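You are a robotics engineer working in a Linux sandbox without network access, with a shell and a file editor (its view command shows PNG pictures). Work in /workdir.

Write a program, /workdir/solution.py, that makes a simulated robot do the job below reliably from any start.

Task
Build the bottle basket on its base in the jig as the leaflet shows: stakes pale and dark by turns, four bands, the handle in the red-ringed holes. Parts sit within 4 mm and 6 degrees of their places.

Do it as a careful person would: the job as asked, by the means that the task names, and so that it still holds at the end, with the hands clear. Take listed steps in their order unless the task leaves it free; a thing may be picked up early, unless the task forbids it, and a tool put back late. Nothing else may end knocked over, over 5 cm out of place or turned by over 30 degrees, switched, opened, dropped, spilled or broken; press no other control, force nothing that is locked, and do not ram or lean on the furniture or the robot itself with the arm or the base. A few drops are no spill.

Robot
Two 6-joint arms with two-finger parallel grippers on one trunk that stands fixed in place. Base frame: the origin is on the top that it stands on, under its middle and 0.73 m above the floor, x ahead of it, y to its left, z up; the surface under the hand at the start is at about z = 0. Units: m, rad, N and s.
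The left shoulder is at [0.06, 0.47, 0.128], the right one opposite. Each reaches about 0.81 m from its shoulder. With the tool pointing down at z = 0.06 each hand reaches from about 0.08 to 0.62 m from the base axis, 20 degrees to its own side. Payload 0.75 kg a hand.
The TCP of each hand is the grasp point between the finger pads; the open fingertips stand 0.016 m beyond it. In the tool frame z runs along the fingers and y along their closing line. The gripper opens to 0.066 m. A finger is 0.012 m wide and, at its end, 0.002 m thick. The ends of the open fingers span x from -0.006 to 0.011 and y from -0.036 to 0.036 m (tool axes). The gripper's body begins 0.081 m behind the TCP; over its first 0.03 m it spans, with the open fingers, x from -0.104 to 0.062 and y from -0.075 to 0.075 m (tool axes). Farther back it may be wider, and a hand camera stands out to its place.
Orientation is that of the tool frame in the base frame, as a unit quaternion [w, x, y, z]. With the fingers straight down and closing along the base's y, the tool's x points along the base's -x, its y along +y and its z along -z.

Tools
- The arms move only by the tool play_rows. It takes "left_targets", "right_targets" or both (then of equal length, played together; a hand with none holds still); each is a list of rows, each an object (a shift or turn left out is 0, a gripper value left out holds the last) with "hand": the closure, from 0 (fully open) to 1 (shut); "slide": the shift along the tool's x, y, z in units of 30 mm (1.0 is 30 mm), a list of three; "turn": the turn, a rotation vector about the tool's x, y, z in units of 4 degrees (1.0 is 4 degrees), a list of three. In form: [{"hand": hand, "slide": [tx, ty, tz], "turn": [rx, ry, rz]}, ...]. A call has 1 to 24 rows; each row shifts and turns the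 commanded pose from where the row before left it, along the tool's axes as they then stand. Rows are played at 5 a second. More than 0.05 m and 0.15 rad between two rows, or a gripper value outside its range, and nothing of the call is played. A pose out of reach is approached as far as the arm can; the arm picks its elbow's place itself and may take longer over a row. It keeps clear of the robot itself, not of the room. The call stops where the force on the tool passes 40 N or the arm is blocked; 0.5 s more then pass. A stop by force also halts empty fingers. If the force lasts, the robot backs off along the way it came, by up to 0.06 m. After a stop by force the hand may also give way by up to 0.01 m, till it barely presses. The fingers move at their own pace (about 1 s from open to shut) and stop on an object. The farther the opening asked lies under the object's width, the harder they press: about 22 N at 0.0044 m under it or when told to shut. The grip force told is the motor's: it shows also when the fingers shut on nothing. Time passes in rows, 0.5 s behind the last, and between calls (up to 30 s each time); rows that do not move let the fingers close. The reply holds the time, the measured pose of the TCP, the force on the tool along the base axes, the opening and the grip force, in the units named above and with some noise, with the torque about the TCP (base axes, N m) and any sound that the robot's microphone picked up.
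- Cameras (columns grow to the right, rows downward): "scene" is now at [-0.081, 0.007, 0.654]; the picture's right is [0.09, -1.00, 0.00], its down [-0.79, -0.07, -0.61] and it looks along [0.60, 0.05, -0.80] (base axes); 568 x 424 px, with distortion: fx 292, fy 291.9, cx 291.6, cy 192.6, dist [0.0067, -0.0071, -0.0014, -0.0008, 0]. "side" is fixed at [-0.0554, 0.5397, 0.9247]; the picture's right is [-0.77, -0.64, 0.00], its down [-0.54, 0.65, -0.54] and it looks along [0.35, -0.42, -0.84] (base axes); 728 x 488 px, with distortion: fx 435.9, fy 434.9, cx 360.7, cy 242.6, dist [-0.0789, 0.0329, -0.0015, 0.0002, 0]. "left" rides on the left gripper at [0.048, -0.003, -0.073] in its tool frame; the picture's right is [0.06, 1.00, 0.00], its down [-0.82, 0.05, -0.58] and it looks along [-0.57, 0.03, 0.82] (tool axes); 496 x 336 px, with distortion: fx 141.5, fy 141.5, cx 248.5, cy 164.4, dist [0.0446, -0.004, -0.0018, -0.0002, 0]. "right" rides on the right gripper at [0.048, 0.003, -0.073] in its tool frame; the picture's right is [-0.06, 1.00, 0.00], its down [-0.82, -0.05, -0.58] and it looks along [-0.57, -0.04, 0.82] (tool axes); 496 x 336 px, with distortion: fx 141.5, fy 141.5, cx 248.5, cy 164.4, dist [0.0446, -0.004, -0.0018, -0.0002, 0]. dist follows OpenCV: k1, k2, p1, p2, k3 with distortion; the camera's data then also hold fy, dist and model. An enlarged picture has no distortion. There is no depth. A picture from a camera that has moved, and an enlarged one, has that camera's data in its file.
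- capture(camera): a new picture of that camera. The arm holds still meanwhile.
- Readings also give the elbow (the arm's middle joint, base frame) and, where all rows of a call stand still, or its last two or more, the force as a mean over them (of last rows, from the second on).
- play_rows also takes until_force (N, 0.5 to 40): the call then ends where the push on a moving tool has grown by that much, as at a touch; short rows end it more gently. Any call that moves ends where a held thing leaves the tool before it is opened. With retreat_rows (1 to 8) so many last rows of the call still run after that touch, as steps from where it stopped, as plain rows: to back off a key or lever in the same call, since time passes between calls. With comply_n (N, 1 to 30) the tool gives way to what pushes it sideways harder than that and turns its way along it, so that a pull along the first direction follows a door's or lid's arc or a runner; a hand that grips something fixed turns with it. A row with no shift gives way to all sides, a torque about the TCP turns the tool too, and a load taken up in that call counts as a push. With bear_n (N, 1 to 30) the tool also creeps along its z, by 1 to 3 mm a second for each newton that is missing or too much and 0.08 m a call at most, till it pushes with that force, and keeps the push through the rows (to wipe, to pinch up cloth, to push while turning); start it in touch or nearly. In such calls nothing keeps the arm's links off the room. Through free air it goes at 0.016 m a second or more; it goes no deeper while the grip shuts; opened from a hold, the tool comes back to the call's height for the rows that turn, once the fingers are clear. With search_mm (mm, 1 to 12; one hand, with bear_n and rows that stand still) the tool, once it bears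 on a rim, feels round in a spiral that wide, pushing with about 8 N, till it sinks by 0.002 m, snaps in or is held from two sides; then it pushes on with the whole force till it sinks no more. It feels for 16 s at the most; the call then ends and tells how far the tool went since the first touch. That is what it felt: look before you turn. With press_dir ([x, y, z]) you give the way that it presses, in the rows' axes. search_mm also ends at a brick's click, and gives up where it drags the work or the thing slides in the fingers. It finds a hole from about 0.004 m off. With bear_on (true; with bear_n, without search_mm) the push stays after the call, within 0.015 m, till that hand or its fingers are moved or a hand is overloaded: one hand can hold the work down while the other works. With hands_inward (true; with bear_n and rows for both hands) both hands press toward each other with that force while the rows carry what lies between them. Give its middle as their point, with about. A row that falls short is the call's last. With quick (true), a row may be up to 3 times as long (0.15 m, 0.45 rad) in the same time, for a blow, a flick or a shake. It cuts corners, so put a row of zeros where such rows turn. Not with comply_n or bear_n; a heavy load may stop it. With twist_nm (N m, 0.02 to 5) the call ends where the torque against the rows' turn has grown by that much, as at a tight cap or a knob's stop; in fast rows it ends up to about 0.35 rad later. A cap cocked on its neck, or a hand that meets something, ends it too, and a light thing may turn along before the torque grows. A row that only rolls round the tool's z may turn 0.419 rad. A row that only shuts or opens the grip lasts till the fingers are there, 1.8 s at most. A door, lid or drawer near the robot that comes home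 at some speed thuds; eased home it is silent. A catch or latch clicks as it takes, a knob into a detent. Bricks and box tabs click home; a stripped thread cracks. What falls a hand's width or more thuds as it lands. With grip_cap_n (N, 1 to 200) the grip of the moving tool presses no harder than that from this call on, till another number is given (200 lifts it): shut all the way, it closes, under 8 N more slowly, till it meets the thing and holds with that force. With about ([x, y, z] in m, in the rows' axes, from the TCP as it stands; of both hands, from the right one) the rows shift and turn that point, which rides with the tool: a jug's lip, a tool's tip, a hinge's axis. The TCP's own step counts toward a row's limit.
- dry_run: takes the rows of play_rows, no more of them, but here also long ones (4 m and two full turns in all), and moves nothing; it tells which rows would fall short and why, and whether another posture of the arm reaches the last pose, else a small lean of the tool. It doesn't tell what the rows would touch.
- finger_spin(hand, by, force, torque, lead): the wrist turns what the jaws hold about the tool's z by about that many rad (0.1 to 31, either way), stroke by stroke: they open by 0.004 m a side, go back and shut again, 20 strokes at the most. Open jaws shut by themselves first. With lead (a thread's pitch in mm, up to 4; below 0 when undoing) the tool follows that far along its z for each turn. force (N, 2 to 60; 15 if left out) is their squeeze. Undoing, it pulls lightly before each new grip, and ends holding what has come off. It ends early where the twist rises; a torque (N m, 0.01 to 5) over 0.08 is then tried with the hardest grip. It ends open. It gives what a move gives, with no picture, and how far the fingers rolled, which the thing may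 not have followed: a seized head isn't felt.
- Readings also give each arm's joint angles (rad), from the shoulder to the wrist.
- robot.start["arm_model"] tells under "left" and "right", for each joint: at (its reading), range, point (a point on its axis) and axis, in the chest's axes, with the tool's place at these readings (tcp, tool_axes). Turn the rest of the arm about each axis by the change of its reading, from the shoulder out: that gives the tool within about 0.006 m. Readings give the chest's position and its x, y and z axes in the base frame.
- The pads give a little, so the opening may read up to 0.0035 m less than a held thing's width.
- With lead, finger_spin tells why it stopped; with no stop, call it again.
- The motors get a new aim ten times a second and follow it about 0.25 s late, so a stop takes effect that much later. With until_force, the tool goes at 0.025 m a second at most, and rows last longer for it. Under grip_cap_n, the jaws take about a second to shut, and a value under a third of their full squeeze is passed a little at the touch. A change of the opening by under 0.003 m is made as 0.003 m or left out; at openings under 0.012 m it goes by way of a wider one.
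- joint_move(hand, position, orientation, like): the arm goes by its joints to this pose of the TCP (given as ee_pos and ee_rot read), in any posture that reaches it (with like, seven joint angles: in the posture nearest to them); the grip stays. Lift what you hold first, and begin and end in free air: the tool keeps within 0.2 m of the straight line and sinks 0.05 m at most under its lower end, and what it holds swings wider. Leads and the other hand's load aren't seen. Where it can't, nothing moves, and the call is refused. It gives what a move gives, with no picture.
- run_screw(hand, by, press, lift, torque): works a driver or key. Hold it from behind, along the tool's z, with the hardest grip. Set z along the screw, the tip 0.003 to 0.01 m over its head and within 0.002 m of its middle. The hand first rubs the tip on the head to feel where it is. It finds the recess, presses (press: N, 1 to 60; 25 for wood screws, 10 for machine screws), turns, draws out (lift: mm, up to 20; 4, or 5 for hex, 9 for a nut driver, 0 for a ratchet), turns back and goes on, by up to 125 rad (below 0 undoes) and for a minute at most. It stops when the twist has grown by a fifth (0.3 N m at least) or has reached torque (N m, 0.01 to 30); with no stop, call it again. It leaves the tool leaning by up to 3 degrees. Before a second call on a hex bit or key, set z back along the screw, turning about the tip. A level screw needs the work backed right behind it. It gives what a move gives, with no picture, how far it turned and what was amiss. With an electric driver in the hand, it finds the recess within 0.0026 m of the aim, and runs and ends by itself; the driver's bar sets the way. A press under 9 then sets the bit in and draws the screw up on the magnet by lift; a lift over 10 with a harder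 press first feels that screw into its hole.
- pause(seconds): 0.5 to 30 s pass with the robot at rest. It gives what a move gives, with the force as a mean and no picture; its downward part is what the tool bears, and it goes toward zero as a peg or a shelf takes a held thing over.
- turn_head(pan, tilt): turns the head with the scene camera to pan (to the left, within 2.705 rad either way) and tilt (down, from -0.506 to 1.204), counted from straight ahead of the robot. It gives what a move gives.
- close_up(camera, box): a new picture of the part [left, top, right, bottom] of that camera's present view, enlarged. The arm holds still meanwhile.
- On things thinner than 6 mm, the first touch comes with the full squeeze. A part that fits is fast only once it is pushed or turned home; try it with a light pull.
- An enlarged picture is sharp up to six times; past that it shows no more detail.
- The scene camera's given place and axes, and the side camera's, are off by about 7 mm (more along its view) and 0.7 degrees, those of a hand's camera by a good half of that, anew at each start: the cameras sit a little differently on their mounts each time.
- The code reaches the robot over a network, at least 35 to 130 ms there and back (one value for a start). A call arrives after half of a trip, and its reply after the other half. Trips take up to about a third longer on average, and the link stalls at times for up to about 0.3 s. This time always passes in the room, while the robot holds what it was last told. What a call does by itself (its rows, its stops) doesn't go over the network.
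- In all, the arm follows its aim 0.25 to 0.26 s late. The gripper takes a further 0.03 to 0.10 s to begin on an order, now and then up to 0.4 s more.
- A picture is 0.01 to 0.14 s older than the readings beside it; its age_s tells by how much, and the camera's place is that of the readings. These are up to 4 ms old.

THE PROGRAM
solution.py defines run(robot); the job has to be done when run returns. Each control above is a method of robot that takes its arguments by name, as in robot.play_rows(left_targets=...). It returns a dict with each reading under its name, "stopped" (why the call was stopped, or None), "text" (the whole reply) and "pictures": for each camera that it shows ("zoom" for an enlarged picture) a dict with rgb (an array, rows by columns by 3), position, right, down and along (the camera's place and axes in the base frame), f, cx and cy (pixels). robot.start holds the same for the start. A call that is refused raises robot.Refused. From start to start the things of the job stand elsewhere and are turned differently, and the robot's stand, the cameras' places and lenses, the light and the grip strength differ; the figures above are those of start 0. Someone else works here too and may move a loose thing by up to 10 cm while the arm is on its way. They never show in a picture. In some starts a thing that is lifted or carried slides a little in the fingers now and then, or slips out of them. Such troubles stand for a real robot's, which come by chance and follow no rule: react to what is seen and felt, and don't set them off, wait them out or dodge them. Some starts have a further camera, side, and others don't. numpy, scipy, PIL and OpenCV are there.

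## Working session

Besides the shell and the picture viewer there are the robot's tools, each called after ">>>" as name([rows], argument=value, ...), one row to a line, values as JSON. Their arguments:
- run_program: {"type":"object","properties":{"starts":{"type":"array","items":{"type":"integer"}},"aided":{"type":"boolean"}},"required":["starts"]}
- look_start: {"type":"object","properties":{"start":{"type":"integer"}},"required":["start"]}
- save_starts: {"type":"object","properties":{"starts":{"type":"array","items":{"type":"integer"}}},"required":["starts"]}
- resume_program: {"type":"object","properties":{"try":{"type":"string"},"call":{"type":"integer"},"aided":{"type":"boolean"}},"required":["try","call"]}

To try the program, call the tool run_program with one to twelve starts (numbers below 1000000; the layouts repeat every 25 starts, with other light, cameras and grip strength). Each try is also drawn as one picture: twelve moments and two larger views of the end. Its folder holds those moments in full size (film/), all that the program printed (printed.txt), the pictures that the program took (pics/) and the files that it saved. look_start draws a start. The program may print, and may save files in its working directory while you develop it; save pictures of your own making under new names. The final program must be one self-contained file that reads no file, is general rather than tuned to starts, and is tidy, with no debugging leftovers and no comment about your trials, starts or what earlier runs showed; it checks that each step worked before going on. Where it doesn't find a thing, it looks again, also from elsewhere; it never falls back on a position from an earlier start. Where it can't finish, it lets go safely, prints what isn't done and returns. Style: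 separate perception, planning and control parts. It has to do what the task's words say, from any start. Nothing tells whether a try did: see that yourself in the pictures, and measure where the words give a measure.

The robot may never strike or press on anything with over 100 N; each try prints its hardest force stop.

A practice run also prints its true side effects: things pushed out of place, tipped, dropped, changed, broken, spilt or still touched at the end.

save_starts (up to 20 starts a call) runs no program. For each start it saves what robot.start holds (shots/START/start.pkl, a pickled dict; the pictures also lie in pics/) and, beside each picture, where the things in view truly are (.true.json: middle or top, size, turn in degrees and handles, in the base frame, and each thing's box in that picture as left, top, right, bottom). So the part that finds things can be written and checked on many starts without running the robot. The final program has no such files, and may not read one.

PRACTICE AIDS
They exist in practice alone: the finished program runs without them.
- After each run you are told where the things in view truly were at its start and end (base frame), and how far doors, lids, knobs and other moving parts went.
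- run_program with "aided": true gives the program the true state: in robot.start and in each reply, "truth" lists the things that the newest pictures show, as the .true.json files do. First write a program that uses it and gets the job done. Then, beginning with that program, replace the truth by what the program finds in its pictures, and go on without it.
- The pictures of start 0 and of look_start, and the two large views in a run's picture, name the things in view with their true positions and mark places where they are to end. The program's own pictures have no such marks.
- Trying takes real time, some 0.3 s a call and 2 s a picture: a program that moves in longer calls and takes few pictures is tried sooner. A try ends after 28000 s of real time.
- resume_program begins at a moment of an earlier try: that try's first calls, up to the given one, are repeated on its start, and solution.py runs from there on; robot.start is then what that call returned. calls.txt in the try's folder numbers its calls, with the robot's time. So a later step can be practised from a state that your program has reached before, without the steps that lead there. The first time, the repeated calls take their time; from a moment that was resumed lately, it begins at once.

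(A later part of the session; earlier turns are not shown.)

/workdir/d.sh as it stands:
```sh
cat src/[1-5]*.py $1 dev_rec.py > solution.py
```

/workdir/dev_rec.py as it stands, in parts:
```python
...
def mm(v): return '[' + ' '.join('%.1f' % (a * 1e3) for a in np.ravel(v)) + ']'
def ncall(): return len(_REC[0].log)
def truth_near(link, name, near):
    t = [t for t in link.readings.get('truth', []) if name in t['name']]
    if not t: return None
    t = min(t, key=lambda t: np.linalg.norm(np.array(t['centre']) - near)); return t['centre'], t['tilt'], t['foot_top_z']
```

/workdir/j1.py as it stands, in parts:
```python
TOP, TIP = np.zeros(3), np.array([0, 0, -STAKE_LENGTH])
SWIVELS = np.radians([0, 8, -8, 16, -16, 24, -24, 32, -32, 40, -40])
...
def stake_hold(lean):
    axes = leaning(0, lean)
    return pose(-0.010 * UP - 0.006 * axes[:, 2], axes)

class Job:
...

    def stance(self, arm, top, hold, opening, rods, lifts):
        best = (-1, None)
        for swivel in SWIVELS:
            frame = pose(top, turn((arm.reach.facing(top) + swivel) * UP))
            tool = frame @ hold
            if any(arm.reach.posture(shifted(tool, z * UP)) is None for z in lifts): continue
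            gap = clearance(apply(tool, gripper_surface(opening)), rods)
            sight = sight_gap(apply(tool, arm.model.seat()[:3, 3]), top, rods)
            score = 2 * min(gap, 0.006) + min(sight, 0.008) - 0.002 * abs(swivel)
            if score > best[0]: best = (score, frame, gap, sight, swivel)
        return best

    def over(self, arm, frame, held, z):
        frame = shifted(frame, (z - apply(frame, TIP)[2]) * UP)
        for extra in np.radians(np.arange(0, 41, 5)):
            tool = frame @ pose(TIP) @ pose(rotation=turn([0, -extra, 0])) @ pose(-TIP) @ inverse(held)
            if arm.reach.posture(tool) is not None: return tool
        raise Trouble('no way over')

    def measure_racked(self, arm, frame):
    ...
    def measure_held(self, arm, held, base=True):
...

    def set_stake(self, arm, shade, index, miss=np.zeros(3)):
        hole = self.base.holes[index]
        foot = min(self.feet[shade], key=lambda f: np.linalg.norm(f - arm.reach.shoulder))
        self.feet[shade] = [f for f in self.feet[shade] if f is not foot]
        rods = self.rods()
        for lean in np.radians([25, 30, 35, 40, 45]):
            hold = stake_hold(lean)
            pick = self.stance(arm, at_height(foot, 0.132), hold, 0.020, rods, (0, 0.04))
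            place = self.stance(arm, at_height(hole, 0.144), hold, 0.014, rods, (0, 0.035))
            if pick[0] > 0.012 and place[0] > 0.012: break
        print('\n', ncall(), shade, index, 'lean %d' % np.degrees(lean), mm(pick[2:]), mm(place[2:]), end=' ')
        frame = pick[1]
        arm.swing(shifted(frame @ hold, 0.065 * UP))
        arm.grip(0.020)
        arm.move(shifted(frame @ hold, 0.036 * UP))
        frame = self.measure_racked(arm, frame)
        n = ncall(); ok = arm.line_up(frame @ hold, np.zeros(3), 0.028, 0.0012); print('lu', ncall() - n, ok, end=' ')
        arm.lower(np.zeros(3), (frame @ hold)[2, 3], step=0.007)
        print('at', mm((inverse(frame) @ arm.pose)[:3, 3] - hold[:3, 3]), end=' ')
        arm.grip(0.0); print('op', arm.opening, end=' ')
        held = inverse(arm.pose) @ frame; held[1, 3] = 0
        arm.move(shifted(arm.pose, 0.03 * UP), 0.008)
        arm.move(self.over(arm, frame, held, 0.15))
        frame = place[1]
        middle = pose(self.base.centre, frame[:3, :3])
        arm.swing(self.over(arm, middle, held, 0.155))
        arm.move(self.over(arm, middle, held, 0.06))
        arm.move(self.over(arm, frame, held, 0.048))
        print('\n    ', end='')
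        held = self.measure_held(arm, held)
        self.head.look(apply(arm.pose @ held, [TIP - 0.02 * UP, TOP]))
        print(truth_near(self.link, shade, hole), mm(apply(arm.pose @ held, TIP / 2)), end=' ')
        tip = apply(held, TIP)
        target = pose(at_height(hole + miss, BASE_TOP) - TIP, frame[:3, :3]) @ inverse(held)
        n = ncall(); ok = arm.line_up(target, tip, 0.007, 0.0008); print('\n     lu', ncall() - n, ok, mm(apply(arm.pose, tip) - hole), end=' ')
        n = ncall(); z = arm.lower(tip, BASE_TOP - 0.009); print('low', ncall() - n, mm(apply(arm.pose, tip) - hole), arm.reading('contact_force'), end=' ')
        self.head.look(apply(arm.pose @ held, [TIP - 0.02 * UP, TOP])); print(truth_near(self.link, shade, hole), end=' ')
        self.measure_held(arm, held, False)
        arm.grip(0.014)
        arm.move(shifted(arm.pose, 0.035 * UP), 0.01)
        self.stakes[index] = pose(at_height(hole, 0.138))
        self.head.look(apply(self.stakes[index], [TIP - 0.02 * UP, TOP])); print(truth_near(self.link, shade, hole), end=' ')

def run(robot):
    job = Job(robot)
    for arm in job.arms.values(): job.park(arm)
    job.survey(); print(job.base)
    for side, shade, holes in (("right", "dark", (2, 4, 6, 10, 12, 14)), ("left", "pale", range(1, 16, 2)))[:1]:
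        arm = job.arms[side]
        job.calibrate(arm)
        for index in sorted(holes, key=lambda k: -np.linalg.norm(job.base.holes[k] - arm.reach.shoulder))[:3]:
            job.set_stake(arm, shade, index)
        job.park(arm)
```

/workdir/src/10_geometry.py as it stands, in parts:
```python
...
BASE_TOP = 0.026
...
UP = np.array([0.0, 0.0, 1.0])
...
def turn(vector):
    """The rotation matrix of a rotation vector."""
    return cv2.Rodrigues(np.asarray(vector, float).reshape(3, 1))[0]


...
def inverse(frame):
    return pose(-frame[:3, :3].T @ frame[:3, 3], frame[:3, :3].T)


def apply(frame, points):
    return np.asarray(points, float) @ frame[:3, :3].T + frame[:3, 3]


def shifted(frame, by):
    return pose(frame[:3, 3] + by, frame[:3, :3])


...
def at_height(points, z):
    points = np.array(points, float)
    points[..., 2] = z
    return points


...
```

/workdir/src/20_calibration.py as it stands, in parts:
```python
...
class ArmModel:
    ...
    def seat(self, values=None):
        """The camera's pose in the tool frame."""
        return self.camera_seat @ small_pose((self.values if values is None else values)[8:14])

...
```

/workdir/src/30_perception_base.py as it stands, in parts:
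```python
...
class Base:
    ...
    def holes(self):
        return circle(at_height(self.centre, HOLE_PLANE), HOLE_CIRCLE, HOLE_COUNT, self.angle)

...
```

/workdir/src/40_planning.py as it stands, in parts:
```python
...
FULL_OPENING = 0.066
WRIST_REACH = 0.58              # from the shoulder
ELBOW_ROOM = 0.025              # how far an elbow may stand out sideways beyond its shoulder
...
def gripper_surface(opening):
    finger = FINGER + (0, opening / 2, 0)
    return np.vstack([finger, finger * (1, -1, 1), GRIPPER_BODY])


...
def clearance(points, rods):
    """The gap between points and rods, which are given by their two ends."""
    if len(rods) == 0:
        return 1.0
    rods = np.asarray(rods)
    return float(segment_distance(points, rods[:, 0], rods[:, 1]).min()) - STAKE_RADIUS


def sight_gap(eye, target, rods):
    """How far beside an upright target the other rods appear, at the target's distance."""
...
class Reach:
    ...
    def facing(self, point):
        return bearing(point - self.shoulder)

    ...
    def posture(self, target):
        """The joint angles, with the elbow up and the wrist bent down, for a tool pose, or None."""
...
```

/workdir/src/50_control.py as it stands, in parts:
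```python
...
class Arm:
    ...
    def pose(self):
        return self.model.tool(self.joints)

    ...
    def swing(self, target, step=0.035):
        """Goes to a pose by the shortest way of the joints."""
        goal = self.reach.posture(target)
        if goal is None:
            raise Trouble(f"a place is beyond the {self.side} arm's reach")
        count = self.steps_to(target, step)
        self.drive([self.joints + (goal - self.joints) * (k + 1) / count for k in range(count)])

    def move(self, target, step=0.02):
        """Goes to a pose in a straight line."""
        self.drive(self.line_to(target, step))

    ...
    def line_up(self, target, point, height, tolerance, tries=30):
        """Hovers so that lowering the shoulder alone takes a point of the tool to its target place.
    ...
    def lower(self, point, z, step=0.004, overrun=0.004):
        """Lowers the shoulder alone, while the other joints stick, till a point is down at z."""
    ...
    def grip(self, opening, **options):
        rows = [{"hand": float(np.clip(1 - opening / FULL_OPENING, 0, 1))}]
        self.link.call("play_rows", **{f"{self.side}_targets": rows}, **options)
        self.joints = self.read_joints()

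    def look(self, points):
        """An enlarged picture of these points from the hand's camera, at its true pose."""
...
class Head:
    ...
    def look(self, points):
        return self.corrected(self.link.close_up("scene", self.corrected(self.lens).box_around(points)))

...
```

View /workdir/v/a.png

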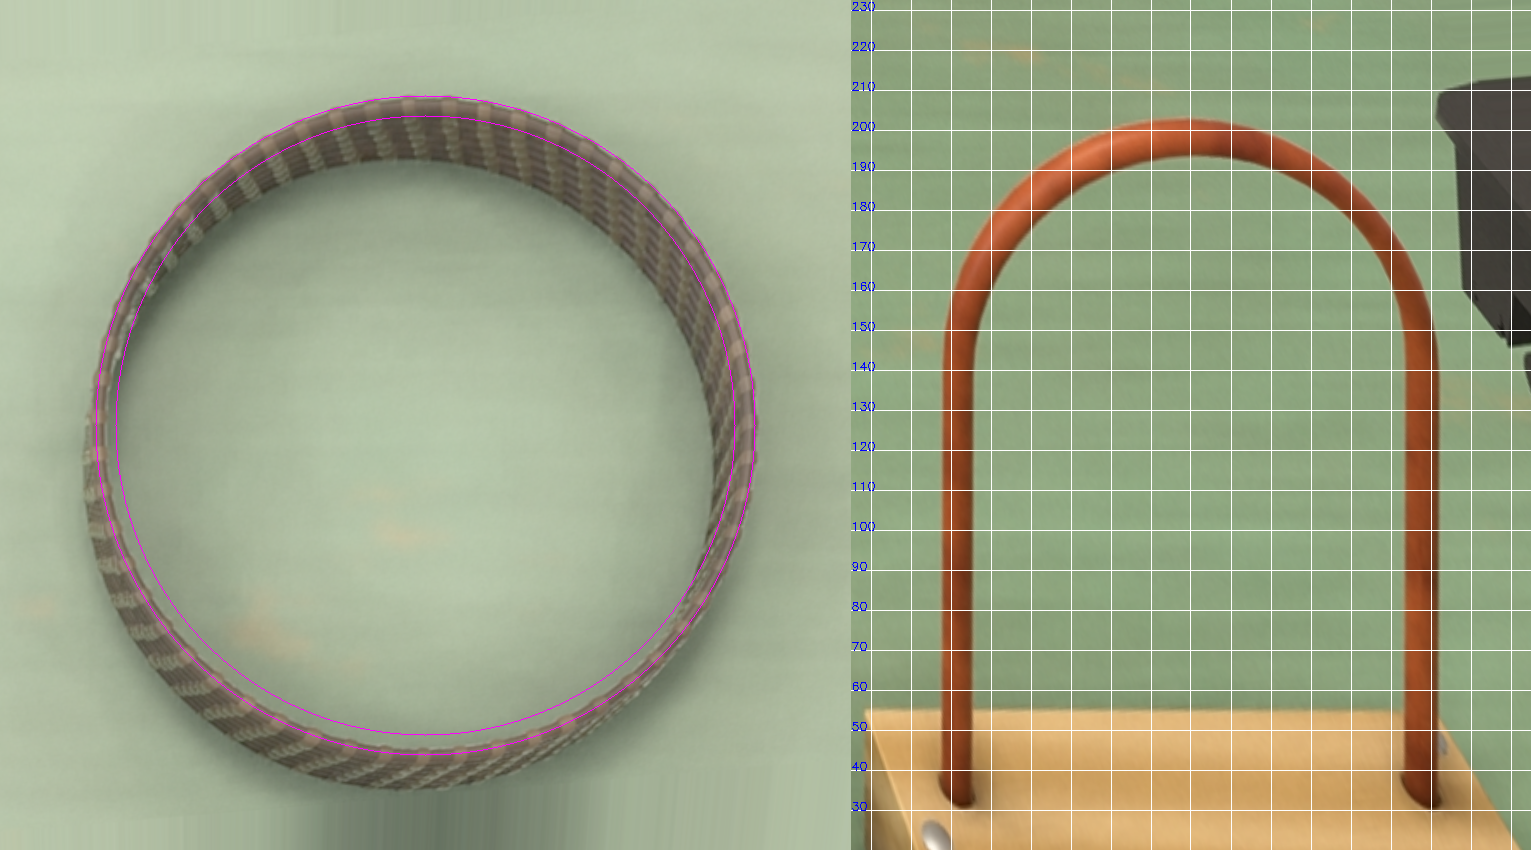

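```bash
cd /workdir && sed -i 's/^WRIST_REACH = 0.58 /WRIST_REACH = 0.586/' src/40_planning.py && python3 - <<'E'
s=open('/workdir/j1.py').read()
a=s.index('    def stance('); b=s.index('    def over(')
s=s[:a]+'''    def stance(self, arm, top, hold, opening, rods, lifts, sighted):
        best = (-1, None)
        for swivel in SWIVELS:
            frame = pose(top, turn((arm.reach.facing(top) + swivel) * UP))
            tool = frame @ hold
            gap = clearance(apply(tool, gripper_surface(opening)), rods)
            sight = sight_gap(apply(tool, arm.model.seat()[:3, 3]), top, rods) if sighted else 1.0
            score = 2 * min(gap, 0.006) + 0.5 * min(sight, 0.008) - 0.003 * abs(swivel)
            if score > best[0] and all(arm.reach.posture(shifted(tool, z * UP)) is not None for z in lifts):
                best = (score, frame, gap, sight, swivel)
        return best

'''+s[b:]
a=s.index('    def set_stake('); b=s.index('def run(')
s=s[:a]+'''    def set_stake(self, arm, shade, index, miss=np.zeros(3)):
        hole = self.base.holes[index]
        foot = min(self.feet[shade], key=lambda f: np.linalg.norm(f - arm.reach.shoulder))
        self.feet[shade] = [f for f in self.feet[shade] if f is not foot]
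        rods = self.rods(); options = []
        for lean in np.radians([25, 30, 35, 40]):
            hold = stake_hold(lean)
            pick = self.stance(arm, at_height(foot, 0.132), hold, 0.020, rods, (0, 0.04), True)
            place = self.stance(arm, at_height(hole, 0.142), hold, 0.014, rods, (0, 0.025), False)
            options.append((pick[0] + place[0] - 0.005 * lean, lean, hold, pick, place))
        _, lean, hold, pick, place = max(options, key=lambda o: o[0])
        print('\\n', ncall(), shade, index, 'lean %d' % np.degrees(lean), mm(pick[2:]), mm(place[2:3]), end=' ')
        frame = pick[1]
        arm.swing(shifted(frame @ hold, 0.065 * UP))
        arm.grip(0.020)
        arm.move(shifted(frame @ hold, 0.036 * UP))
        frame = self.measure_racked(arm, frame)
        n = ncall(); ok = arm.line_up(frame @ hold, np.zeros(3), 0.028, 0.0012); print('lu', ncall() - n, ok, end=' ')
        arm.lower(np.zeros(3), (frame @ hold)[2, 3], step=0.007)
        print('at', mm((inverse(frame) @ arm.pose)[:3, 3] - hold[:3, 3]), end=' ')
        arm.grip(0.0); print('op', arm.opening, end=' ')
        held = inverse(arm.pose) @ frame; held[1, 3] = 0
        arm.move(shifted(arm.pose, 0.03 * UP), 0.008)
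        arm.move(self.over(arm, frame, held, 0.15))
        frame = place[1]
        middle = pose(self.base.centre, frame[:3, :3])
        arm.swing(self.over(arm, middle, held, 0.155))
        for attempt in range(4):
            arm.move(self.over(arm, middle, held, 0.05))
            print('\\n    ', end='')
            if arm.opening < 0.003: print('LOST', arm.opening); return
            held = self.measure_held(arm, held)
            tip = apply(held, TIP)
            target = pose(at_height(hole + miss, BASE_TOP) - TIP, frame[:3, :3]) @ inverse(held)
            arm.move(shifted(target, 0.018 * UP))
            n = ncall(); ok = arm.line_up(target, tip, 0.007, 0.0008); print('lu', ncall() - n, ok, mm(apply(arm.pose, tip) - hole), end=' ')
            n = ncall(); z = arm.lower(tip, BASE_TOP - 0.009, overrun=0.002); print('low', ncall() - n, mm(apply(arm.pose, tip) - hole), end=' ')
            held = self.measure_held(arm, held, False)
            if apply(arm.pose @ held, TIP)[2] < BASE_TOP - 0.005: break
            print('MISS', end=' ')
            arm.move(shifted(arm.pose, 0.025 * UP), 0.01)
        arm.grip(0.014)
        arm.move(shifted(arm.pose, 0.03 * UP), 0.01)
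        self.stakes[index] = pose(at_height(hole, 0.136))
        self.head.look(apply(self.stakes[index], [TIP - 0.02 * UP, TOP])); print(truth_near(self.link, shade, hole), end=' ')

'''+s[b:]
s=s.replace('2)))[:1]:','2))):').replace('shoulder))[:3]:','shoulder)):')
s+='''    job.head.look(np.vstack([job.base.outline, job.base.outline + 0.12 * UP]))
    _pickle.dump(dict(base=(job.base.centre, job.base.angle), feet=job.feet, stakes=job.stakes, corr=job.head.correction, arms={k: (a.model.values, a.model.weight, a.aim, a.sag) for k, a in job.arms.items()}, start=robot.start, n=ncall()), open('state.pkl', 'wb'))
'''
open('/workdir/j1.py','w').write(s)
E
sh d.sh j1.py
```

```text
(no output)
```

>>> run_program(starts=[0,1], aided=true)

```text
start 0: the program ran to its end; ended at 467 s after 437 calls; force stops 0; side effects: none; picture: runs/013_start0/film.png
truly, at the start (base frame, m): pale stake middle [0.4, 0.311, 0.069], turned -90.0 degrees; pale stake middle [0.44, 0.311, 0.069], turned -90.0 degrees; pale stake middle [0.4, 0.277, 0.069], turned -90.0 degrees; pale stake middle [0.44, 0.277, 0.069], turned -90.0 degrees; pale stake middle [0.4, 0.243, 0.069], turned -90.0 degrees; pale stake middle [0.441, 0.242, 0.069], turned -90.0 degrees; pale stake middle [0.399, 0.208, 0.069], turned -90.0 degrees; pale stake middle [0.44, 0.209, 0.069], turned -90.0 degrees; dark stake middle [0.4, -0.091, 0.069], turned -90.0 degrees; dark stake middle [0.44, -0.091, 0.069], turned -90.0 degrees; dark stake middle [0.4, -0.125, 0.069], turned -90.0 degrees; dark stake middle [0.44, -0.125, 0.069], turned -90.0 degrees; dark stake middle [0.4, -0.159, 0.069], turned -90.0 degrees; dark stake middle [0.44, -0.159, 0.069], turned -90.0 degrees;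 black woven band middle [0.164, -0.105, 0.012], turned -83.0 degrees; striped woven band middle [0.273, 0.474, 0.012], turned 179.0 degrees
truly, at the end (base frame, m): pale stake middle [0.377, 0.006, 0.073], turned -121.0 degrees; pale stake middle [0.409, 0.082, 0.073], turned -132.0 degrees; pale stake middle [0.409, 0.038, 0.073], turned -98.0 degrees; pale stake middle [0.301, 0.038, 0.073], turned -151.0 degrees; pale stake middle [0.417, 0.371, 0.017], turned 6.0 degrees; pale stake middle [0.299, 0.083, 0.073], turned -72.0 degrees; pale stake middle [0.377, 0.114, 0.073], turned -94.0 degrees; pale stake middle [0.333, 0.114, 0.073], turned -115.0 degrees; dark stake middle [0.396, 0.019, 0.073], turned -82.0 degrees; dark stake middle [0.314, 0.019, 0.073], turned -74.0 degrees; dark stake middle [0.413, 0.06, 0.073], turned -106.0 degrees; dark stake middle [0.297, 0.06, 0.073], turned -68.0 degrees; dark stake middle [0.396, 0.101, 0.073], turned -48.0 degrees; dark stake middle [0.314, 0.101, 0.073], turned -67.0 degrees; black woven band middle [0.164, -0.105, 0.012], turned -83.0 degrees; striped woven band middle [0.273, 0.474, 0.012], turned 179.0 degrees
  (4 0.1) held [-0.1 -0.2 0.1 -1.2 -0.1 0.1] 0.43 0.58 0.52 0.3 lu 3 True [0.8 -1.1 5.0] low 1 [-2.1 1.4 -8.0] held [-0.0 -0.2 -0.2 -0.0 0.2 -0.2] 0.41 0.65 0.00 0.3 ([0.409, 0.038, 0.073], 0, [0.01, 0.136]) 
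 276 pale 7 lean 25 [10.3 3.6 139.6] [4.9] racked [8.1 1.9 0.6] 0.51 0.27 2.2 lu 3 True at [-0.3 1.3 -0.5] op 0.0023 
    LOST 0.0021

 289 pale 13 lean 25 [10.2 21.1 0.0] [5.4] racked [6.2 -8.5 0.5] 0.25 0.41 2.9 lu 3 True at [-0.9 -1.1 0.2] op 0.0057 
    (3 0.2) held [-0.8 -0.3 -2.3 -7.9 0.7 -2.1] 0.58 0.67 0.54 1.5 lu 4 True [1.2 -0.9 5.6] low 2 [-0.3 -1.8 -1.7] held [-0.1 -0.7 -1.3 -0.1 -1.1 -1.3] 0.34 0.47 0.00 0.8 MISS 
    (3 0.2) held [0.1 0.5 2.0 -1.0 1.1 2.1] 0.61 0.62 0.51 0.8 lu 4 True [1.0 -0.9 7.0] low 2 [-1.9 3.8 -9.3] held [-0.7 2.6 -1.6 -0.0 0.7 -1.6] 0.38 0.30 0.00 2.9 ([0.409, 0.082, 0.073], 0, [0.01, 0.136]) 
 325 pale 5 lean 25 [10.3 19.7 0.0] [4.8] racked [3.0 0.9 0.2] 0.54 0.55 3.2 lu 3 True at [-0.2 0.6 0.4] op 0.0057 
    (3 0.2) held [-0.4 -0.2 -1.0 -4.2 -0.6 -1.0] 0.60 0.53 0.62 0.7 lu 4 True [1.5 -1.3 7.3] low 2 [0.6 -1.9 -0.4] held [-0.4 1.7 -0.9 -0.6 2.6 -0.9] 0.29 0.49 0.00 1.8 MISS 
    (3 0.4) held [0.0 -1.6 1.3 -2.5 -3.0 1.3] 0.69 0.58 0.59 1.8 lu 2 True [1.0 -1.1 8.2] low 2 [0.5 1.3 -9.0] held [-0.3 1.0 -1.6 -0.5 2.1 -1.6] 0.33 0.42 0.00 1.2 ([0.302, 0.038, 0.073], 0, [0.01, 0.136]) 
 360 pale 15 lean 25 [20.8 10.6 0.0] [7.9] racked [-1.9 -7.9 -0.1] 0.41 0.53 2.3 lu 1 True at [-0.4 -0.6 0.5] op 0.0057 
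    (2 0.3) held [0.1 -0.4 -0.7 1.9 0.3 -0.7] 0.59 0.57 0.61 0.7 lu 1 True [0.8 -0.9 7.0] low 1 [-1.2 2.2 -9.7] held [-0.0 0.0 0.0 -0.0 0.3 0.0] 0.67 0.56 0.00 0.1 ([0.377, 0.114, 0.073], 0, [0.01, 0.136]) 
 379 pale 3 lean 25 [10.7 18.3 0.0] [4.8] racked [0.8 -5.9 0.1] 0.50 0.65 1.5 lu 1 True at [-0.3 0.2 -0.6] op 0.0058 
    (2 0.2) held [-0.3 -0.2 -1.1 -1.7 -1.1 -1.1] 0.44 0.63 0.44 0.6 lu 2 True [1.4 -1.3 7.4] low 1 [-1.8 1.1 -7.3] held [0.0 -0.2 0.1 -0.0 0.2 0.1] 0.52 0.65 0.00 0.3 ([0.299, 0.082, 0.073], 2, [0.01, 0.136]) 
 399 pale 1 lean 29 [73.5 83.3 0.0] [5.1] racked [-1.2 -5.2 -0.1] 0.49 0.58 1.3 lu 6 True at [0.8 1.1 1.1] op 0.0057 
    (2 0.1) held [-0.1 -0.3 -0.6 -0.5 -0.5 -0.6] 0.63 0.53 0.56 0.4 lu 3 True [1.7 -2.0 9.3] low 2 [2.4 -2.4 -2.0] held [0.2 0.2 1.9 0.4 -1.4 1.9] 0.71 0.58 0.00 0.8 MISS 
    (2 0.3) held [-0.2 0.2 0.3 -2.5 0.7 0.3] 0.65 0.54 0.47 0.5 lu 3 True [1.9 -1.4 9.4] low 1 [-0.9 3.6 -11.5] held [0.0 -0.6 -0.4 -0.2 1.6 -0.3] 0.67 0.57 0.00 1.1 ([0.333, 0.114, 0.073], 1, [0.01, 0.136])

start 1: the program ran to its end; ended at 542 s after 522 calls; force stops 0; side effects: none; picture: runs/013_start1/film.png
truly, at the start (base frame, m): pale stake middle [0.4, 0.211, 0.069], turned -90.0 degrees; pale stake middle [0.44, 0.211, 0.069], turned -90.0 degrees; pale stake middle [0.4, 0.177, 0.069], turned -90.0 degrees; pale stake middle [0.44, 0.177, 0.069], turned -90.0 degrees; pale stake middle [0.4, 0.143, 0.069], turned -90.0 degrees; pale stake middle [0.441, 0.142, 0.069], turned -90.0 degrees; pale stake middle [0.399, 0.108, 0.069], turned -90.0 degrees; pale stake middle [0.44, 0.109, 0.069], turned -90.0 degrees; dark stake middle [0.4, -0.191, 0.069], turned -90.0 degrees; dark stake middle [0.44, -0.191, 0.069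], turned -90.0 degrees; dark stake middle [0.4, -0.225, 0.069], turned -90.0 degrees; dark stake middle [0.44, -0.225, 0.069], turned -90.0 degrees; dark stake middle [0.4, -0.259, 0.069], turned -90.0 degrees; dark stake middle [0.44, -0.259, 0.069], turned -90.0 degrees; black woven band middle [0.267, -0.244, 0.012], turned -125.0 degrees; striped woven band middle [0.234, 0.38, 0.012], turned 168.0 degrees
truly, at the end (base frame, m): pale stake middle [0.378, -0.093, 0.073], turned -93.0 degrees; pale stake middle [0.332, -0.093, 0.073], turned -80.0 degrees; pale stake middle [0.409, -0.061, 0.073], turned -40.0 degrees; pale stake middle [0.302, -0.062, 0.073], turned -120.0 degrees; pale stake middle [0.409, -0.017, 0.073], turned -101.0 degrees; pale stake middle [0.302, -0.017, 0.073], turned -69.0 degrees; pale stake middle [0.377, 0.016, 0.073], turned -98.0 degrees; pale stake middle [0.333, 0.014, 0.073], turned -113.0 degrees; dark stake middle [0.396, -0.08, 0.073], turned -83.0 degrees; dark stake middle [0.314, -0.08, 0.073], turned -79.0 degrees; dark stake middle [0.413, -0.039, 0.073], turned -102.0 degrees; dark stake middle [0.3, -0.037, 0.073], turned -74.0 degrees; dark stake middle [0.396, 0.002, 0.073], turned -112.0 degrees; dark stake middle [0.314, 0.002, 0.073], turned -60.0 degrees; black woven band middle [0.267, -0.244, 0.012], turned -125.0 degrees; striped woven band middle [0.234, 0.38, 0.012], turned 168.0 degrees
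, [0.01, 0.136]) 
 331 pale 7 lean 29 [11.5 17.9 0.0] [4.8] racked [-4.3 -4.1 -0.3] 0.44 0.65 1.5 lu 2 True at [-0.3 0.5 -0.9] op 0.0054 
    (3 0.6) held [-0.1 -1.8 -1.1 -0.6 -2.1 -1.1] 0.49 0.64 0.39 1.9 lu 4 True [0.6 -1.1 5.9] low 2 [0.2 1.6 -3.4] held [-0.4 -2.9 -1.1 0.0 -0.8 -1.1] 0.33 0.33 0.00 3.1 MISS 
    (4 0.8) held [0.0 2.8 0.9 0.6 0.1 0.9] 0.46 0.64 0.51 3.2 lu 9 True [1.0 -0.9 7.8] low 1 [-0.9 1.4 -7.3] held [0.1 -0.6 0.5 0.1 0.9 0.5] 0.34 0.46 0.00 0.9 ([0.332, -0.092, 0.073], 2, [0.01, 0.136]) 
 370 pale 13 lean 25 [12.4 12.0 0.0] [5.2] racked [0.6 -4.8 0.0] 0.45 0.52 1.2 lu 3 True at [0.2 -0.5 -2.8] op 0.0058 
    (2 0.2) held [-0.1 -2.2 -0.9 0.2 -2.0 -0.9] 0.53 0.70 0.47 2.3 lu 2 True [0.3 -0.9 5.3] low 2 [1.3 -2.1 -1.2] held [0.0 -0.5 0.1 0.5 3.4 0.1] 0.27 0.64 0.00 1.7 MISS 
    (2 0.2) held [-0.1 0.3 0.2 -1.6 -3.6 0.3] 0.57 0.66 0.52 1.6 lu 9 True [-0.0 -0.9 7.1] low 2 [-1.9 0.9 -6.2] held [-0.6 2.6 -1.6 -0.5 2.2 -1.6] 0.31 0.36 0.00 2.8 ([0.41, -0.017, 0.073], 2, [0.01, 0.136]) 
 409 pale 5 lean 25 [11.3 16.6 0.0] [4.1] racked [-2.3 -4.4 -0.1] 0.49 0.55 1.2 lu 8 True at [0.7 1.6 -3.1] op 0.0054 
    (2 1.1) held [0.1 -2.0 -0.8 1.0 -2.2 -0.8] 0.64 0.56 0.55 2.1 lu 3 True [0.2 -0.6 6.7] low 2 [-1.0 2.5 -7.2] held [-0.0 -0.2 -0.3 -0.1 0.0 -0.3] 0.51 0.48 0.00 0.3 ([0.302, -0.062, 0.073], 0, [0.01, 0.136]) 
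 438 pale 15 lean 25 [18.9 13.3 0.0] [6.9] racked [2.5 -5.8 0.2] 0.57 0.62 2.1 lu 2 True at [-0.3 -0.2 0.2] op 0.0058 
    (1 1.0) held [-0.0 -2.1 -1.5 1.5 -1.4 -1.5] 0.52 0.61 0.47 2.3 lu 4 True [0.6 -1.6 7.7] low 2 [-1.8 1.8 -7.1] held [0.0 -0.1 0.3 0.1 -0.2 0.3] 0.66 0.62 0.00 0.1 ([0.377, 0.016, 0.073], 2, [0.01, 0.136]) 
 462 pale 3 lean 25 [11.8 15.4 0.0] [4.9] racked [1.1 -3.4 0.1] 0.50 0.56 1.0 lu 2 True at [-0.2 0.4 0.1] op 0.0058 
    (1 0.2) held [-0.2 -1.9 -1.3 -1.5 -1.9 -1.2] 0.40 0.43 0.25 2.0 lu 4 True [0.4 -1.4 8.2] low 2 [-0.4 1.4 -6.3] held [0.0 -0.3 0.0 0.1 -1.0 0.0] 0.45 0.54 0.00 0.4 ([0.302, -0.017, 0.073], 0, [0.01, 0.136]) 
 486 pale 1 lean 29 [80.4 68.0 0.0] [5.1] racked [-0.2 -2.0 -0.0] 0.50 0.55 0.6 lu 3 True at [-0.5 -0.1 -0.6] op 0.0058 
    (1 0.9) held [0.2 -2.1 -0.9 2.7 -1.3 -0.9] 0.54 0.59 0.51 2.2 lu 3 True [1.5 -1.9 8.6] low 2 [1.6 -3.6 0.0] held [0.0 -0.1 0.0 0.0 -0.4 0.0] 0.63 0.66 0.00 0.2 MISS 
    (1 0.7) held [-0.2 -0.0 0.2 -2.8 0.1 0.2] 0.59 0.60 0.44 0.4 lu 3 True [0.8 -1.6 8.0] low 1 [-1.7 3.7 -6.9] held [0.0 0.1 0.1 0.0 -0.4 0.1] 0.66 0.67 0.00 0.3 ([0.333, 0.014, 0.073], 0, [0.01, 0.136])
```

```bash
cd /workdir && cut -c1-330 runs/013_start0/printed.txt | head -36; echo; cut -c1-330 runs/013_start1/printed.txt | head -36
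```

```text
dark [63.0 -185.0 -26.0] 1.19 1.3
pale [71.0 203.0 -26.0] 0.87 0.78
handle [42.0 -348.0 -26.0] 1.21 1.29
Base(centre=array([0.356, 0.061, 0.026]), angle=1.5707963267948966)
(16 0.0) (16 0.0) (16 0.0) (16 0.6) (16 0.5) (16 1.0) (16 0.5) (16 0.3) (16 0.3) right 9 [0.1 3.7 -3.8 1.3 15.0 -3.2 -2.4 -4.2 0.3 0.3 -1.9 -0.3 -1.9 -1.9 2.7 0.9 0.5 -3.4 -2.5 0.3]

 25 dark 14 lean 40 [6.8 0.7 -418.9] [91.5] racked [1.3 0.7 0.1] 0.73 0.70 0.4 lu 1 True at [0.5 -0.5 0.5] op 0.0058 
    (8 0.5) held [-0.1 -1.2 -0.4 2.2 0.5 -0.4] 0.69 0.62 0.62 1.5 lu 6 True [0.6 0.4 9.2] low 2 [0.4 0.1 -3.3] held [-0.0 -0.0 -0.7 -0.0 0.1 -0.7] 0.73 0.60 0.00 0.2 MISS 
    (7 0.2) held [0.2 0.0 0.5 2.4 -0.3 0.5] 0.71 0.67 0.61 0.4 lu 3 True [0.9 1.9 9.6] low 1 [-0.9 -1.3 -7.5] held [-0.0 -0.1 -0.2 0.0 0.0 -0.2] 0.73 0.60 0.00 0.1 ([0.396, 0.101, 0.073], 0, [0.01, 0.136]) 
 59 dark 12 lean 29 [16.7 4.5 418.9] [25.1] racked [2.6 -1.7 0.2] 0.72 0.69 0.8 lu 3 True at [-0.8 0.7 0.6] op 0.0058 
    (8 0.3) held [-0.1 -1.4 0.5 0.8 -1.6 0.5] 0.73 0.55 0.60 1.5 lu 1 True [0.8 1.7 8.1] low 1 [-1.4 -2.5 -14.4] held [0.0 0.3 -0.2 -0.0 0.1 -0.2] 0.63 0.59 0.00 0.4 ([0.413, 0.06, 0.073], 0, [0.01, 0.136]) 
 81 dark 2 lean 25 [11.5 16.1 0.0] [60.7] racked [0.7 -1.4 0.0] 0.74 0.67 0.4 lu 5 True at [2.0 0.9 0.6] op 0.0058 
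    (7 0.2) held [-0.1 -1.2 0.4 0.8 -0.6 0.4] 0.71 0.69 0.61 1.3 lu 5 True [0.1 0.9 7.3] low 2 [-0.2 -0.2 0.6] held [0.0 0.2 0.1 -0.0 -0.1 0.1] 0.72 0.69 0.00 0.2 MISS 
    (6 0.1) held [-0.1 -0.1 0.0 -0.8 0.2 0.0] 0.71 0.67 0.65 0.2 lu 4 True [0.8 0.9 7.4] low 2 [-1.1 -0.6 -4.2] held [-0.0 0.1 -0.2 -0.2 -0.7 -0.2] 0.69 0.65 0.00 0.3 ([0.314, 0.101, 0.073], 0, [0.01, 0.136]) 
 120 dark 10 lean 25 [18.7 14.0 0.0] [29.3] racked [3.8 -2.4 0.2] 0.70 0.65 1.2 lu 6 True at [0.9 -0.6 0.5] op 0.0058 
    (6 0.4) held [-0.2 -1.1 -0.1 0.6 -0.4 -0.1] 0.70 0.68 0.68 1.2 lu 4 True [1.3 1.3 7.8] low 2 [-1.0 -1.9 -6.8] held [0.0 0.2 -0.0 0.0 0.2 0.0] 0.63 0.59 0.00 0.2 ([0.395, 0.018, 0.073], 1, [0.01, 0.136]) 
 150 dark 4 lean 25 [12.0 15.0 0.0] [30.8] racked [1.0 -2.4 0.1] 0.76 0.69 0.7 lu 4 True at [-0.4 -1.2 1.7] op 0.0058 
    (6 0.4) held [-0.0 -1.1 1.0 0.9 -0.1 1.0] 0.70 0.64 0.62 1.2 lu 3 True [1.2 1.1 6.1] low 2 [-0.0 -1.2 -5.9] held [0.1 0.2 0.1 -0.1 -0.2 0.1] 0.63 0.62 0.00 0.2 ([0.297, 0.06, 0.073], 0, [0.01, 0.136]) 
 177 dark 6 lean 25 [59.0 61.4 0.0] [24.9] racked [2.6 -3.6 0.2] 0.73 0.73 1.2 lu 7 True at [2.0 0.3 2.3] op 0.0058 
    (6 0.1) held [-0.1 -1.1 0.8 0.5 -0.1 0.8] 0.71 0.66 0.62 1.2 lu 6 True [0.8 1.7 7.9] low 2 [-2.0 -2.3 -6.8] held [-0.1 -0.2 -0.2 -0.1 -0.2 -0.2] 0.63 0.62 0.00 0.2 ([0.314, 0.019, 0.073], 0, [0.01, 0.136]) (6 0.0) (7 0.0) (9 0.0) (9 0.5) (7 0.5) (7 0.7) left 6 [-15.6 0.1 -1.2 63.4 -12.2 -71.9 0.9 -0.8 1.9 -0.3 -3.2 0.3 1.1 2

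 223 pale 9 lean 25 [10.2 4.0 0.0] [5.1] racked [-1.6 1.4 -0.1] 0.50 0.28 0.8 lu 1 True at [-0.6 1.9 -1.1] op 0.0059 
    (5 0.2) held [0.0 -0.3 0.8 -1.2 -2.1 0.9] 0.57 0.59 0.54 0.8 lu 4 True [1.2 -0.6 6.0] low 2 [-1.2 3.5 -8.7] held [0.0 -0.2 -0.1 0.0 -0.2 -0.1] 0.52 0.62 0.00 0.2 ([0.377, 0.006, 0.073], 0, [0.01, 0.136]) 
 246 pale 11 lean 25 [10.2 3.2 139.6] [2.9] racked [-2.3 -4.9 -0.1] 0.42 0.59 1.4 lu 9 True at [1.0 0.1 0.1] op 0.0058 
    (4 0.1) held [-0.1 -0.2 0.1 -1.2 -0.1 0.1] 0.43 0.58 0.52 0.3 lu 3 True [0.8 -1.1 5.0] low 1 [-2.1 1.4 -8.0] held [-0.0 -0.2 -0.2 -0.0 0.2 -0.2] 0.41 0.65 0.00 0.3 ([0.409, 0.038, 0.073], 0, [0.01, 0.136]) 
 276 pale 7 lean 25 [10.3 3.6 139.6] [4.9] racked [8.1 1.9 0.6] 0.51 0.27 2.2 lu 3 True at [-0.3 1.3 -0.5] op 0.0023 
    LOST 0.0021

 289 pale 13 lean 25 [10.2 21.1 0.0] [5.4] racked [6.2 -8.5 0.5] 0.25 0.41 2.9 lu 3 True at [-0.9 -1.1 0.2] op 0.0057 
    (3 0.2) held [-0.8 -0.3 -2.3 -7.9 0.7 -2.1] 0.58 0.67 0.54 1.5 lu 4 True [1.2 -0.9 5.6] low 2 [-0.3 -1.8 -1.7] held [-0.1 -0.7 -1.3 -0.1 -1.1 -1.3] 0.34 0.47 0.00 0.8 MISS 
    (3 0.2) held [0.1 0.5 2.0 -1.0 1.1 2.1] 0.61 0.62 0.51 0.8 lu 4 True [1.0 -0.9 7.0] low 2 [-1.9 3.8 -9.3] held [-0.7 2.6 -1.6 -0.0 0.7 -1.6] 0.38 0.30 0.00 2.9 ([0.409, 0.082, 0.073], 0, [0.01, 0.136]) 
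 325 pale 5 lean 25 [10.3 19.7 0.0] [4.8] racked [3.0 0.9 0.2] 0.54 0.55 3.2 lu 3 True at [-0.2 0.6 0.4] op 0.0057 
    (3 0.2) held [-0.4 -0.2 -1.0 -4.2 -0.6 -1.0] 0.60 0.53 0.62 0.7 lu 4 True [1.5 -1.3 7.3] low 2 [0.6 -1.9 -0.4] held [-0.4 1.7 -0.9 -0.6 2.6 -0.9] 0.29 0.49 0.00 1.8 MISS 
    (3 0.4) held [0.0 -1.6 1.3 -2.5 -3.0 1.3] 0.69 0.58 0.59 1.8 lu 2 True [1.0 -1.1 8.2] low 2 [0.5 1.3 -9.0] held [-0.3 1.0 -1.6 -0.5 2.1 -1.6] 0.33 0.42 0.00 1.2 ([0.302, 0.038, 0.073], 0, [0.01, 0.136]) 
 360 pale 15 lean 25 [20.8 10.6 0.0] [7.9] racked [-1.9 -7.9 -0.1] 0.41 0.53 2.3 lu 1 True at [-0.4 -0.6 0.5] op 0.0057 
    (2 0.3) held [0.1 -0.4 -0.7 1.9 0.3 -0.7] 0.59 0.57 0.61 0.7 lu 1 True [0.8 -0.9 7.0] low 1 [-1.2 2.2 -9.7] held [-0.0 0.0 0.0 -0.0 0.3 0.0] 0.67 0.56 0.00 0.1 ([0.377, 0.114, 0.073], 0, [0.01, 0.136]) 

dark [61.0 -181.0 -26.0] 1.22 1.3
pale [69.0 201.0 -26.0] 0.78 0.73
handle [41.0 -346.0 -26.0] 1.2 1.29
Base(centre=array([ 0.343, -0.039,  0.026]), angle=1.5707963267948966)
(16 0.0) (16 0.0) (16 0.0) (16 2.0) (16 0.5) (16 1.3) (16 0.3) (16 0.4) right 8 [-1.9 -0.3 0.3 12.6 -32.4 28.6 -2.4 1.8 -0.1 2.9 -3.8 9.5 -4.3 -1.2 -19.7 0.1 0.1 -0.4 -1.3 -0.5]

 23 dark 14 lean 25 [7.3 4.8 558.5] [92.4] racked [-1.7 -5.0 -0.1] 0.75 0.56 1.3 lu 2 True at [0.4 -0.4 -2.8] op 0.0054 
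    (8 0.4) held [0.2 -0.2 0.2 2.4 0.9 0.2] 0.66 0.65 0.62 0.6 lu 3 True [0.5 1.5 8.0] low 2 [0.3 0.3 -5.5] held [-0.0 -0.2 -0.0 0.3 0.8 -0.0] 0.69 0.60 0.00 0.5 ([0.398, 0.0, 0.073], 2, [0.01, 0.136]) 
 46 dark 12 lean 25 [16.2 4.9 418.9] [24.4] racked [-1.0 -5.2 -0.0] 0.74 0.64 1.3 lu 7 True at [1.4 0.2 -0.2] op 0.0054 
    (8 0.3) held [0.1 -0.4 1.0 -0.1 0.5 1.0] 0.67 0.56 0.47 0.6 lu 7 True [1.3 1.2 8.2] low 1 [-1.0 -0.2 -7.0] held [0.0 0.4 -0.1 0.0 0.4 -0.1] 0.62 0.58 0.00 0.4 ([0.413, -0.04, 0.073], 0, [0.01, 0.136]) 
 77 dark 2 lean 25 [7.5 18.3 0.0] [60.8] racked [1.1 -5.2 0.1] 0.69 0.66 1.3 lu 3 True at [-0.6 -0.0 -0.3] op 0.0054 
    (6 0.1) held [0.3 -0.0 0.4 3.9 0.8 0.5] 0.64 0.62 0.53 0.7 lu 6 True [1.5 1.3 8.3] low 2 [3.0 4.0 1.3] held [0.1 0.1 0.2 -0.1 -0.5 0.2] 0.68 0.55 0.00 0.3 MISS 
    (7 0.2) held [-0.2 -0.3 0.1 -2.5 0.6 0.1] 0.68 0.61 0.59 0.6 lu 3 True [0.2 1.7 8.4] low 1 [-2.1 -2.3 -10.5] held [-0.0 0.0 -0.2 0.1 0.3 -0.2] 0.60 0.58 0.00 0.1 ([0.314, 0.001, 0.073], 0, [0.01, 0.136]) 
 113 dark 10 lean 25 [19.7 12.0 0.0] [28.6] racked [1.0 -5.5 0.1] 0.72 0.64 1.4 lu 1 True at [-0.2 -0.7 -0.9] op 0.0058 
    (6 0.2) held [0.1 -0.3 0.3 2.1 0.8 0.3] 0.67 0.58 0.51 0.6 lu 5 True [0.9 0.2 7.5] low 2 [-1.3 -0.4 -6.8] held [0.1 0.2 0.7 0.1 0.2 0.7] 0.61 0.48 0.00 0.3 ([0.396, -0.081, 0.073], 0, [0.01, 0.136]) 
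 137 dark 4 lean 25 [11.2 16.9 0.0] [30.3] racked [1.2 -5.1 0.1] 0.73 0.61 1.3 lu 6 True at [0.3 -0.3 -0.6] op 0.0054 
    (6 0.1) held [0.1 -0.2 0.1 2.4 0.7 0.1] 0.65 0.63 0.50 0.6 lu 6 True [1.2 2.3 8.4] low 2 [-2.0 -0.5 -8.5] held [0.1 0.5 0.0 -0.1 -0.4 0.0] 0.60 0.57 0.00 0.6 ([0.299, -0.038, 0.073], 3, [0.01, 0.136]) 
 167 dark 6 lean 25 [52.6 73.0 0.0] [24.6] racked [1.1 -5.3 0.1] 0.71 0.65 1.4 lu 4 True at [-0.2 -0.2 0.4] op 0.0054 
    (5 0.1) held [0.1 -0.5 0.9 1.6 1.3 0.9] 0.68 0.51 0.61 1.0 lu 2 True [1.5 0.8 7.9] low 1 [-1.0 -0.7 -8.0] held [0.0 0.1 -0.1 0.2 0.6 -0.1] 0.65 0.59 0.00 0.2 ([0.314, -0.081, 0.073], 0, [0.01, 0.136]) (7 0.0) (6 0.0) (7 0.0) (8 0.6) (9 0.9) (8 0.1) (6 0.7) (6 0.4) (9 0.2) left 9 [10.2 7.1 -5.3 -41.1 -47.3 12.7 8.0 1.4 2.0 1.

 209 pale 9 lean 35 [11.7 3.1 139.6] [5.3] racked [-3.4 -5.8 -0.2] 0.39 0.39 1.7 lu 8 True at [-0.4 -1.0 -2.6] op 0.0054 
    (5 0.3) held [0.0 -1.8 -1.5 1.2 -1.4 -1.5] 0.40 0.58 0.47 1.9 lu 4 True [0.2 -1.3 6.5] low 2 [-1.4 0.4 -3.8] held [-0.0 -0.2 -0.2 -0.0 -0.1 -0.2] 0.42 0.58 0.00 0.2 MISS 
    (5 0.3) held [0.2 0.1 0.8 1.6 -0.3 0.8] 0.41 0.66 0.46 0.4 lu 1 True [1.0 -1.3 7.4] low 2 [1.7 -0.8 -1.2] held [-0.1 -0.1 -0.8 -0.1 0.5 -0.8] 0.37 0.60 0.00 0.4 MISS 
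    (5 0.5) held [0.0 -0.0 -0.1 0.6 -0.4 -0.1] 0.47 0.67 0.36 0.2 lu 2 True [0.9 -1.0 5.2] low 2 [-1.2 1.9 -6.2] held [0.1 0.2 0.8 0.1 -0.4 0.8] 0.42 0.71 0.00 0.4 ([0.377, -0.094, 0.073], 0, [0.01, 0.136]) 
 256 pale 11 lean 35 [15.5 5.6 -418.9] [3.2] racked [1.6 -5.8 0.1] 0.37 0.58 1.5 lu 9 True at [1.0 0.8 -3.0] op 0.0054 
    (2 0.9) held [-0.2 -1.6 -0.5 -2.9 -2.0 -0.5] 0.36 0.54 0.37 1.8 lu 8 True [1.4 -1.0 9.9] low 2 [0.6 -3.1 -1.1] held [-0.0 -0.2 -0.1 0.0 -0.2 -0.1] 0.43 0.60 0.00 0.2 MISS 
    (2 0.7) held [0.0 0.1 -0.0 0.7 -0.2 -0.0] 0.36 0.56 0.42 0.2 lu 7 True [1.2 -1.4 9.8] low 2 [2.3 -2.5 -1.0] held [0.0 -0.1 0.1 -0.0 0.3 0.1] 0.40 0.61 0.00 0.2 MISS 
    (2 0.5) held [-0.1 0.1 -0.9 -0.3 -0.1 -0.9] 0.35 0.55 0.36 0.3 lu 5 True [1.0 -1.9 9.4] low 2 [-1.2 0.8 -2.8] held [-0.0 -0.0 -0.1 -0.0 -0.0 -0.1] 0.43 0.61 0.00 0.0 MISS 
    (2 0.0) held [0.0 -0.1 -0.3 0.9 -0.2 -0.3] 0.36 0.55 0.45 0.2 lu 6 True [1.1 -0.3 6.6] low 2 [-0.8 2.5 -7.5] held [0.0 0.2 0.3 0.1 -0.8 0.3] 0.46 0.58 0.00 0.5 ([0.409, -0.062, 0.073], 0, [0.01, 0.136]) 
 331 pale 7 lean 29 [11.5 17.9 0.0] [4.8] racked [-4.3 -4.1 -0.3] 0.44 0.65 1.5 lu 2 True at [-0.3 0.5 -0.9] op 0.0054 
    (3 0.6) held [-0.1 -1.8 -1.1 -0.6 -2.1 -1.1] 0.49 0.64 0.39 1.9 lu 4 True [0.6 -1.1 5.9] low 2 [0.2 1.6 -3.4] held [-0.4 -2.9 -1.1 0.0 -0.8 -1.1] 0.33 0.33 0.00 3.1 MISS 
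    (4 0.8) held [0.0 2.8 0.9 0.6 0.1 0.9] 0.46 0.64 0.51 3.2 lu 9 True [1.0 -0.9 7.8] low 1 [-0.9 1.4 -7.3] held [0.1 -0.6 0.5 0.1 0.9 0.5] 0.34 0.46 0.00 0.9 ([0.332, -0.092, 0.073], 2, [0.01, 0.136]) 
 370 pale 13 lean 25 [12.4 12.0 0.0] [5.2] racked [0.6 -4.8 0.0] 0.45 0.52 1.2 lu 3 True at [0.2 -0.5 -2.8] op 0.0058 
    (2 0.2) held [-0.1 -2.2 -0.9 0.2 -2.0 -0.9] 0.53 0.70 0.47 2.3 lu 2 True [0.3 -0.9 5.3] low 2 [1.3 -2.1 -1.2] held [0.0 -0.5 0.1 0.5 3.4 0.1] 0.27 0.64 0.00 1.7 MISS 
    (2 0.2) held [-0.1 0.3 0.2 -1.6 -3.6 0.3] 0.57 0.66 0.52 1.6 lu 9 True [-0.0 -0.9 7.1] low 2 [-1.9 0.9 -6.2] held [-0.6 2.6 -1.6 -0.5 2.2 -1.6] 0.31 0.36 0.00 2.8 ([0.41, -0.017, 0.073], 2, [0.01, 0.136]) 
 409 pale 5 lean 25 [11.3 16.6 0.0] [4.1] racked [-2.3 -4.4 -0.1] 0.49 0.55 1.2 lu 8 True at [0.7 1.6 -3.1] op 0.0054 
```

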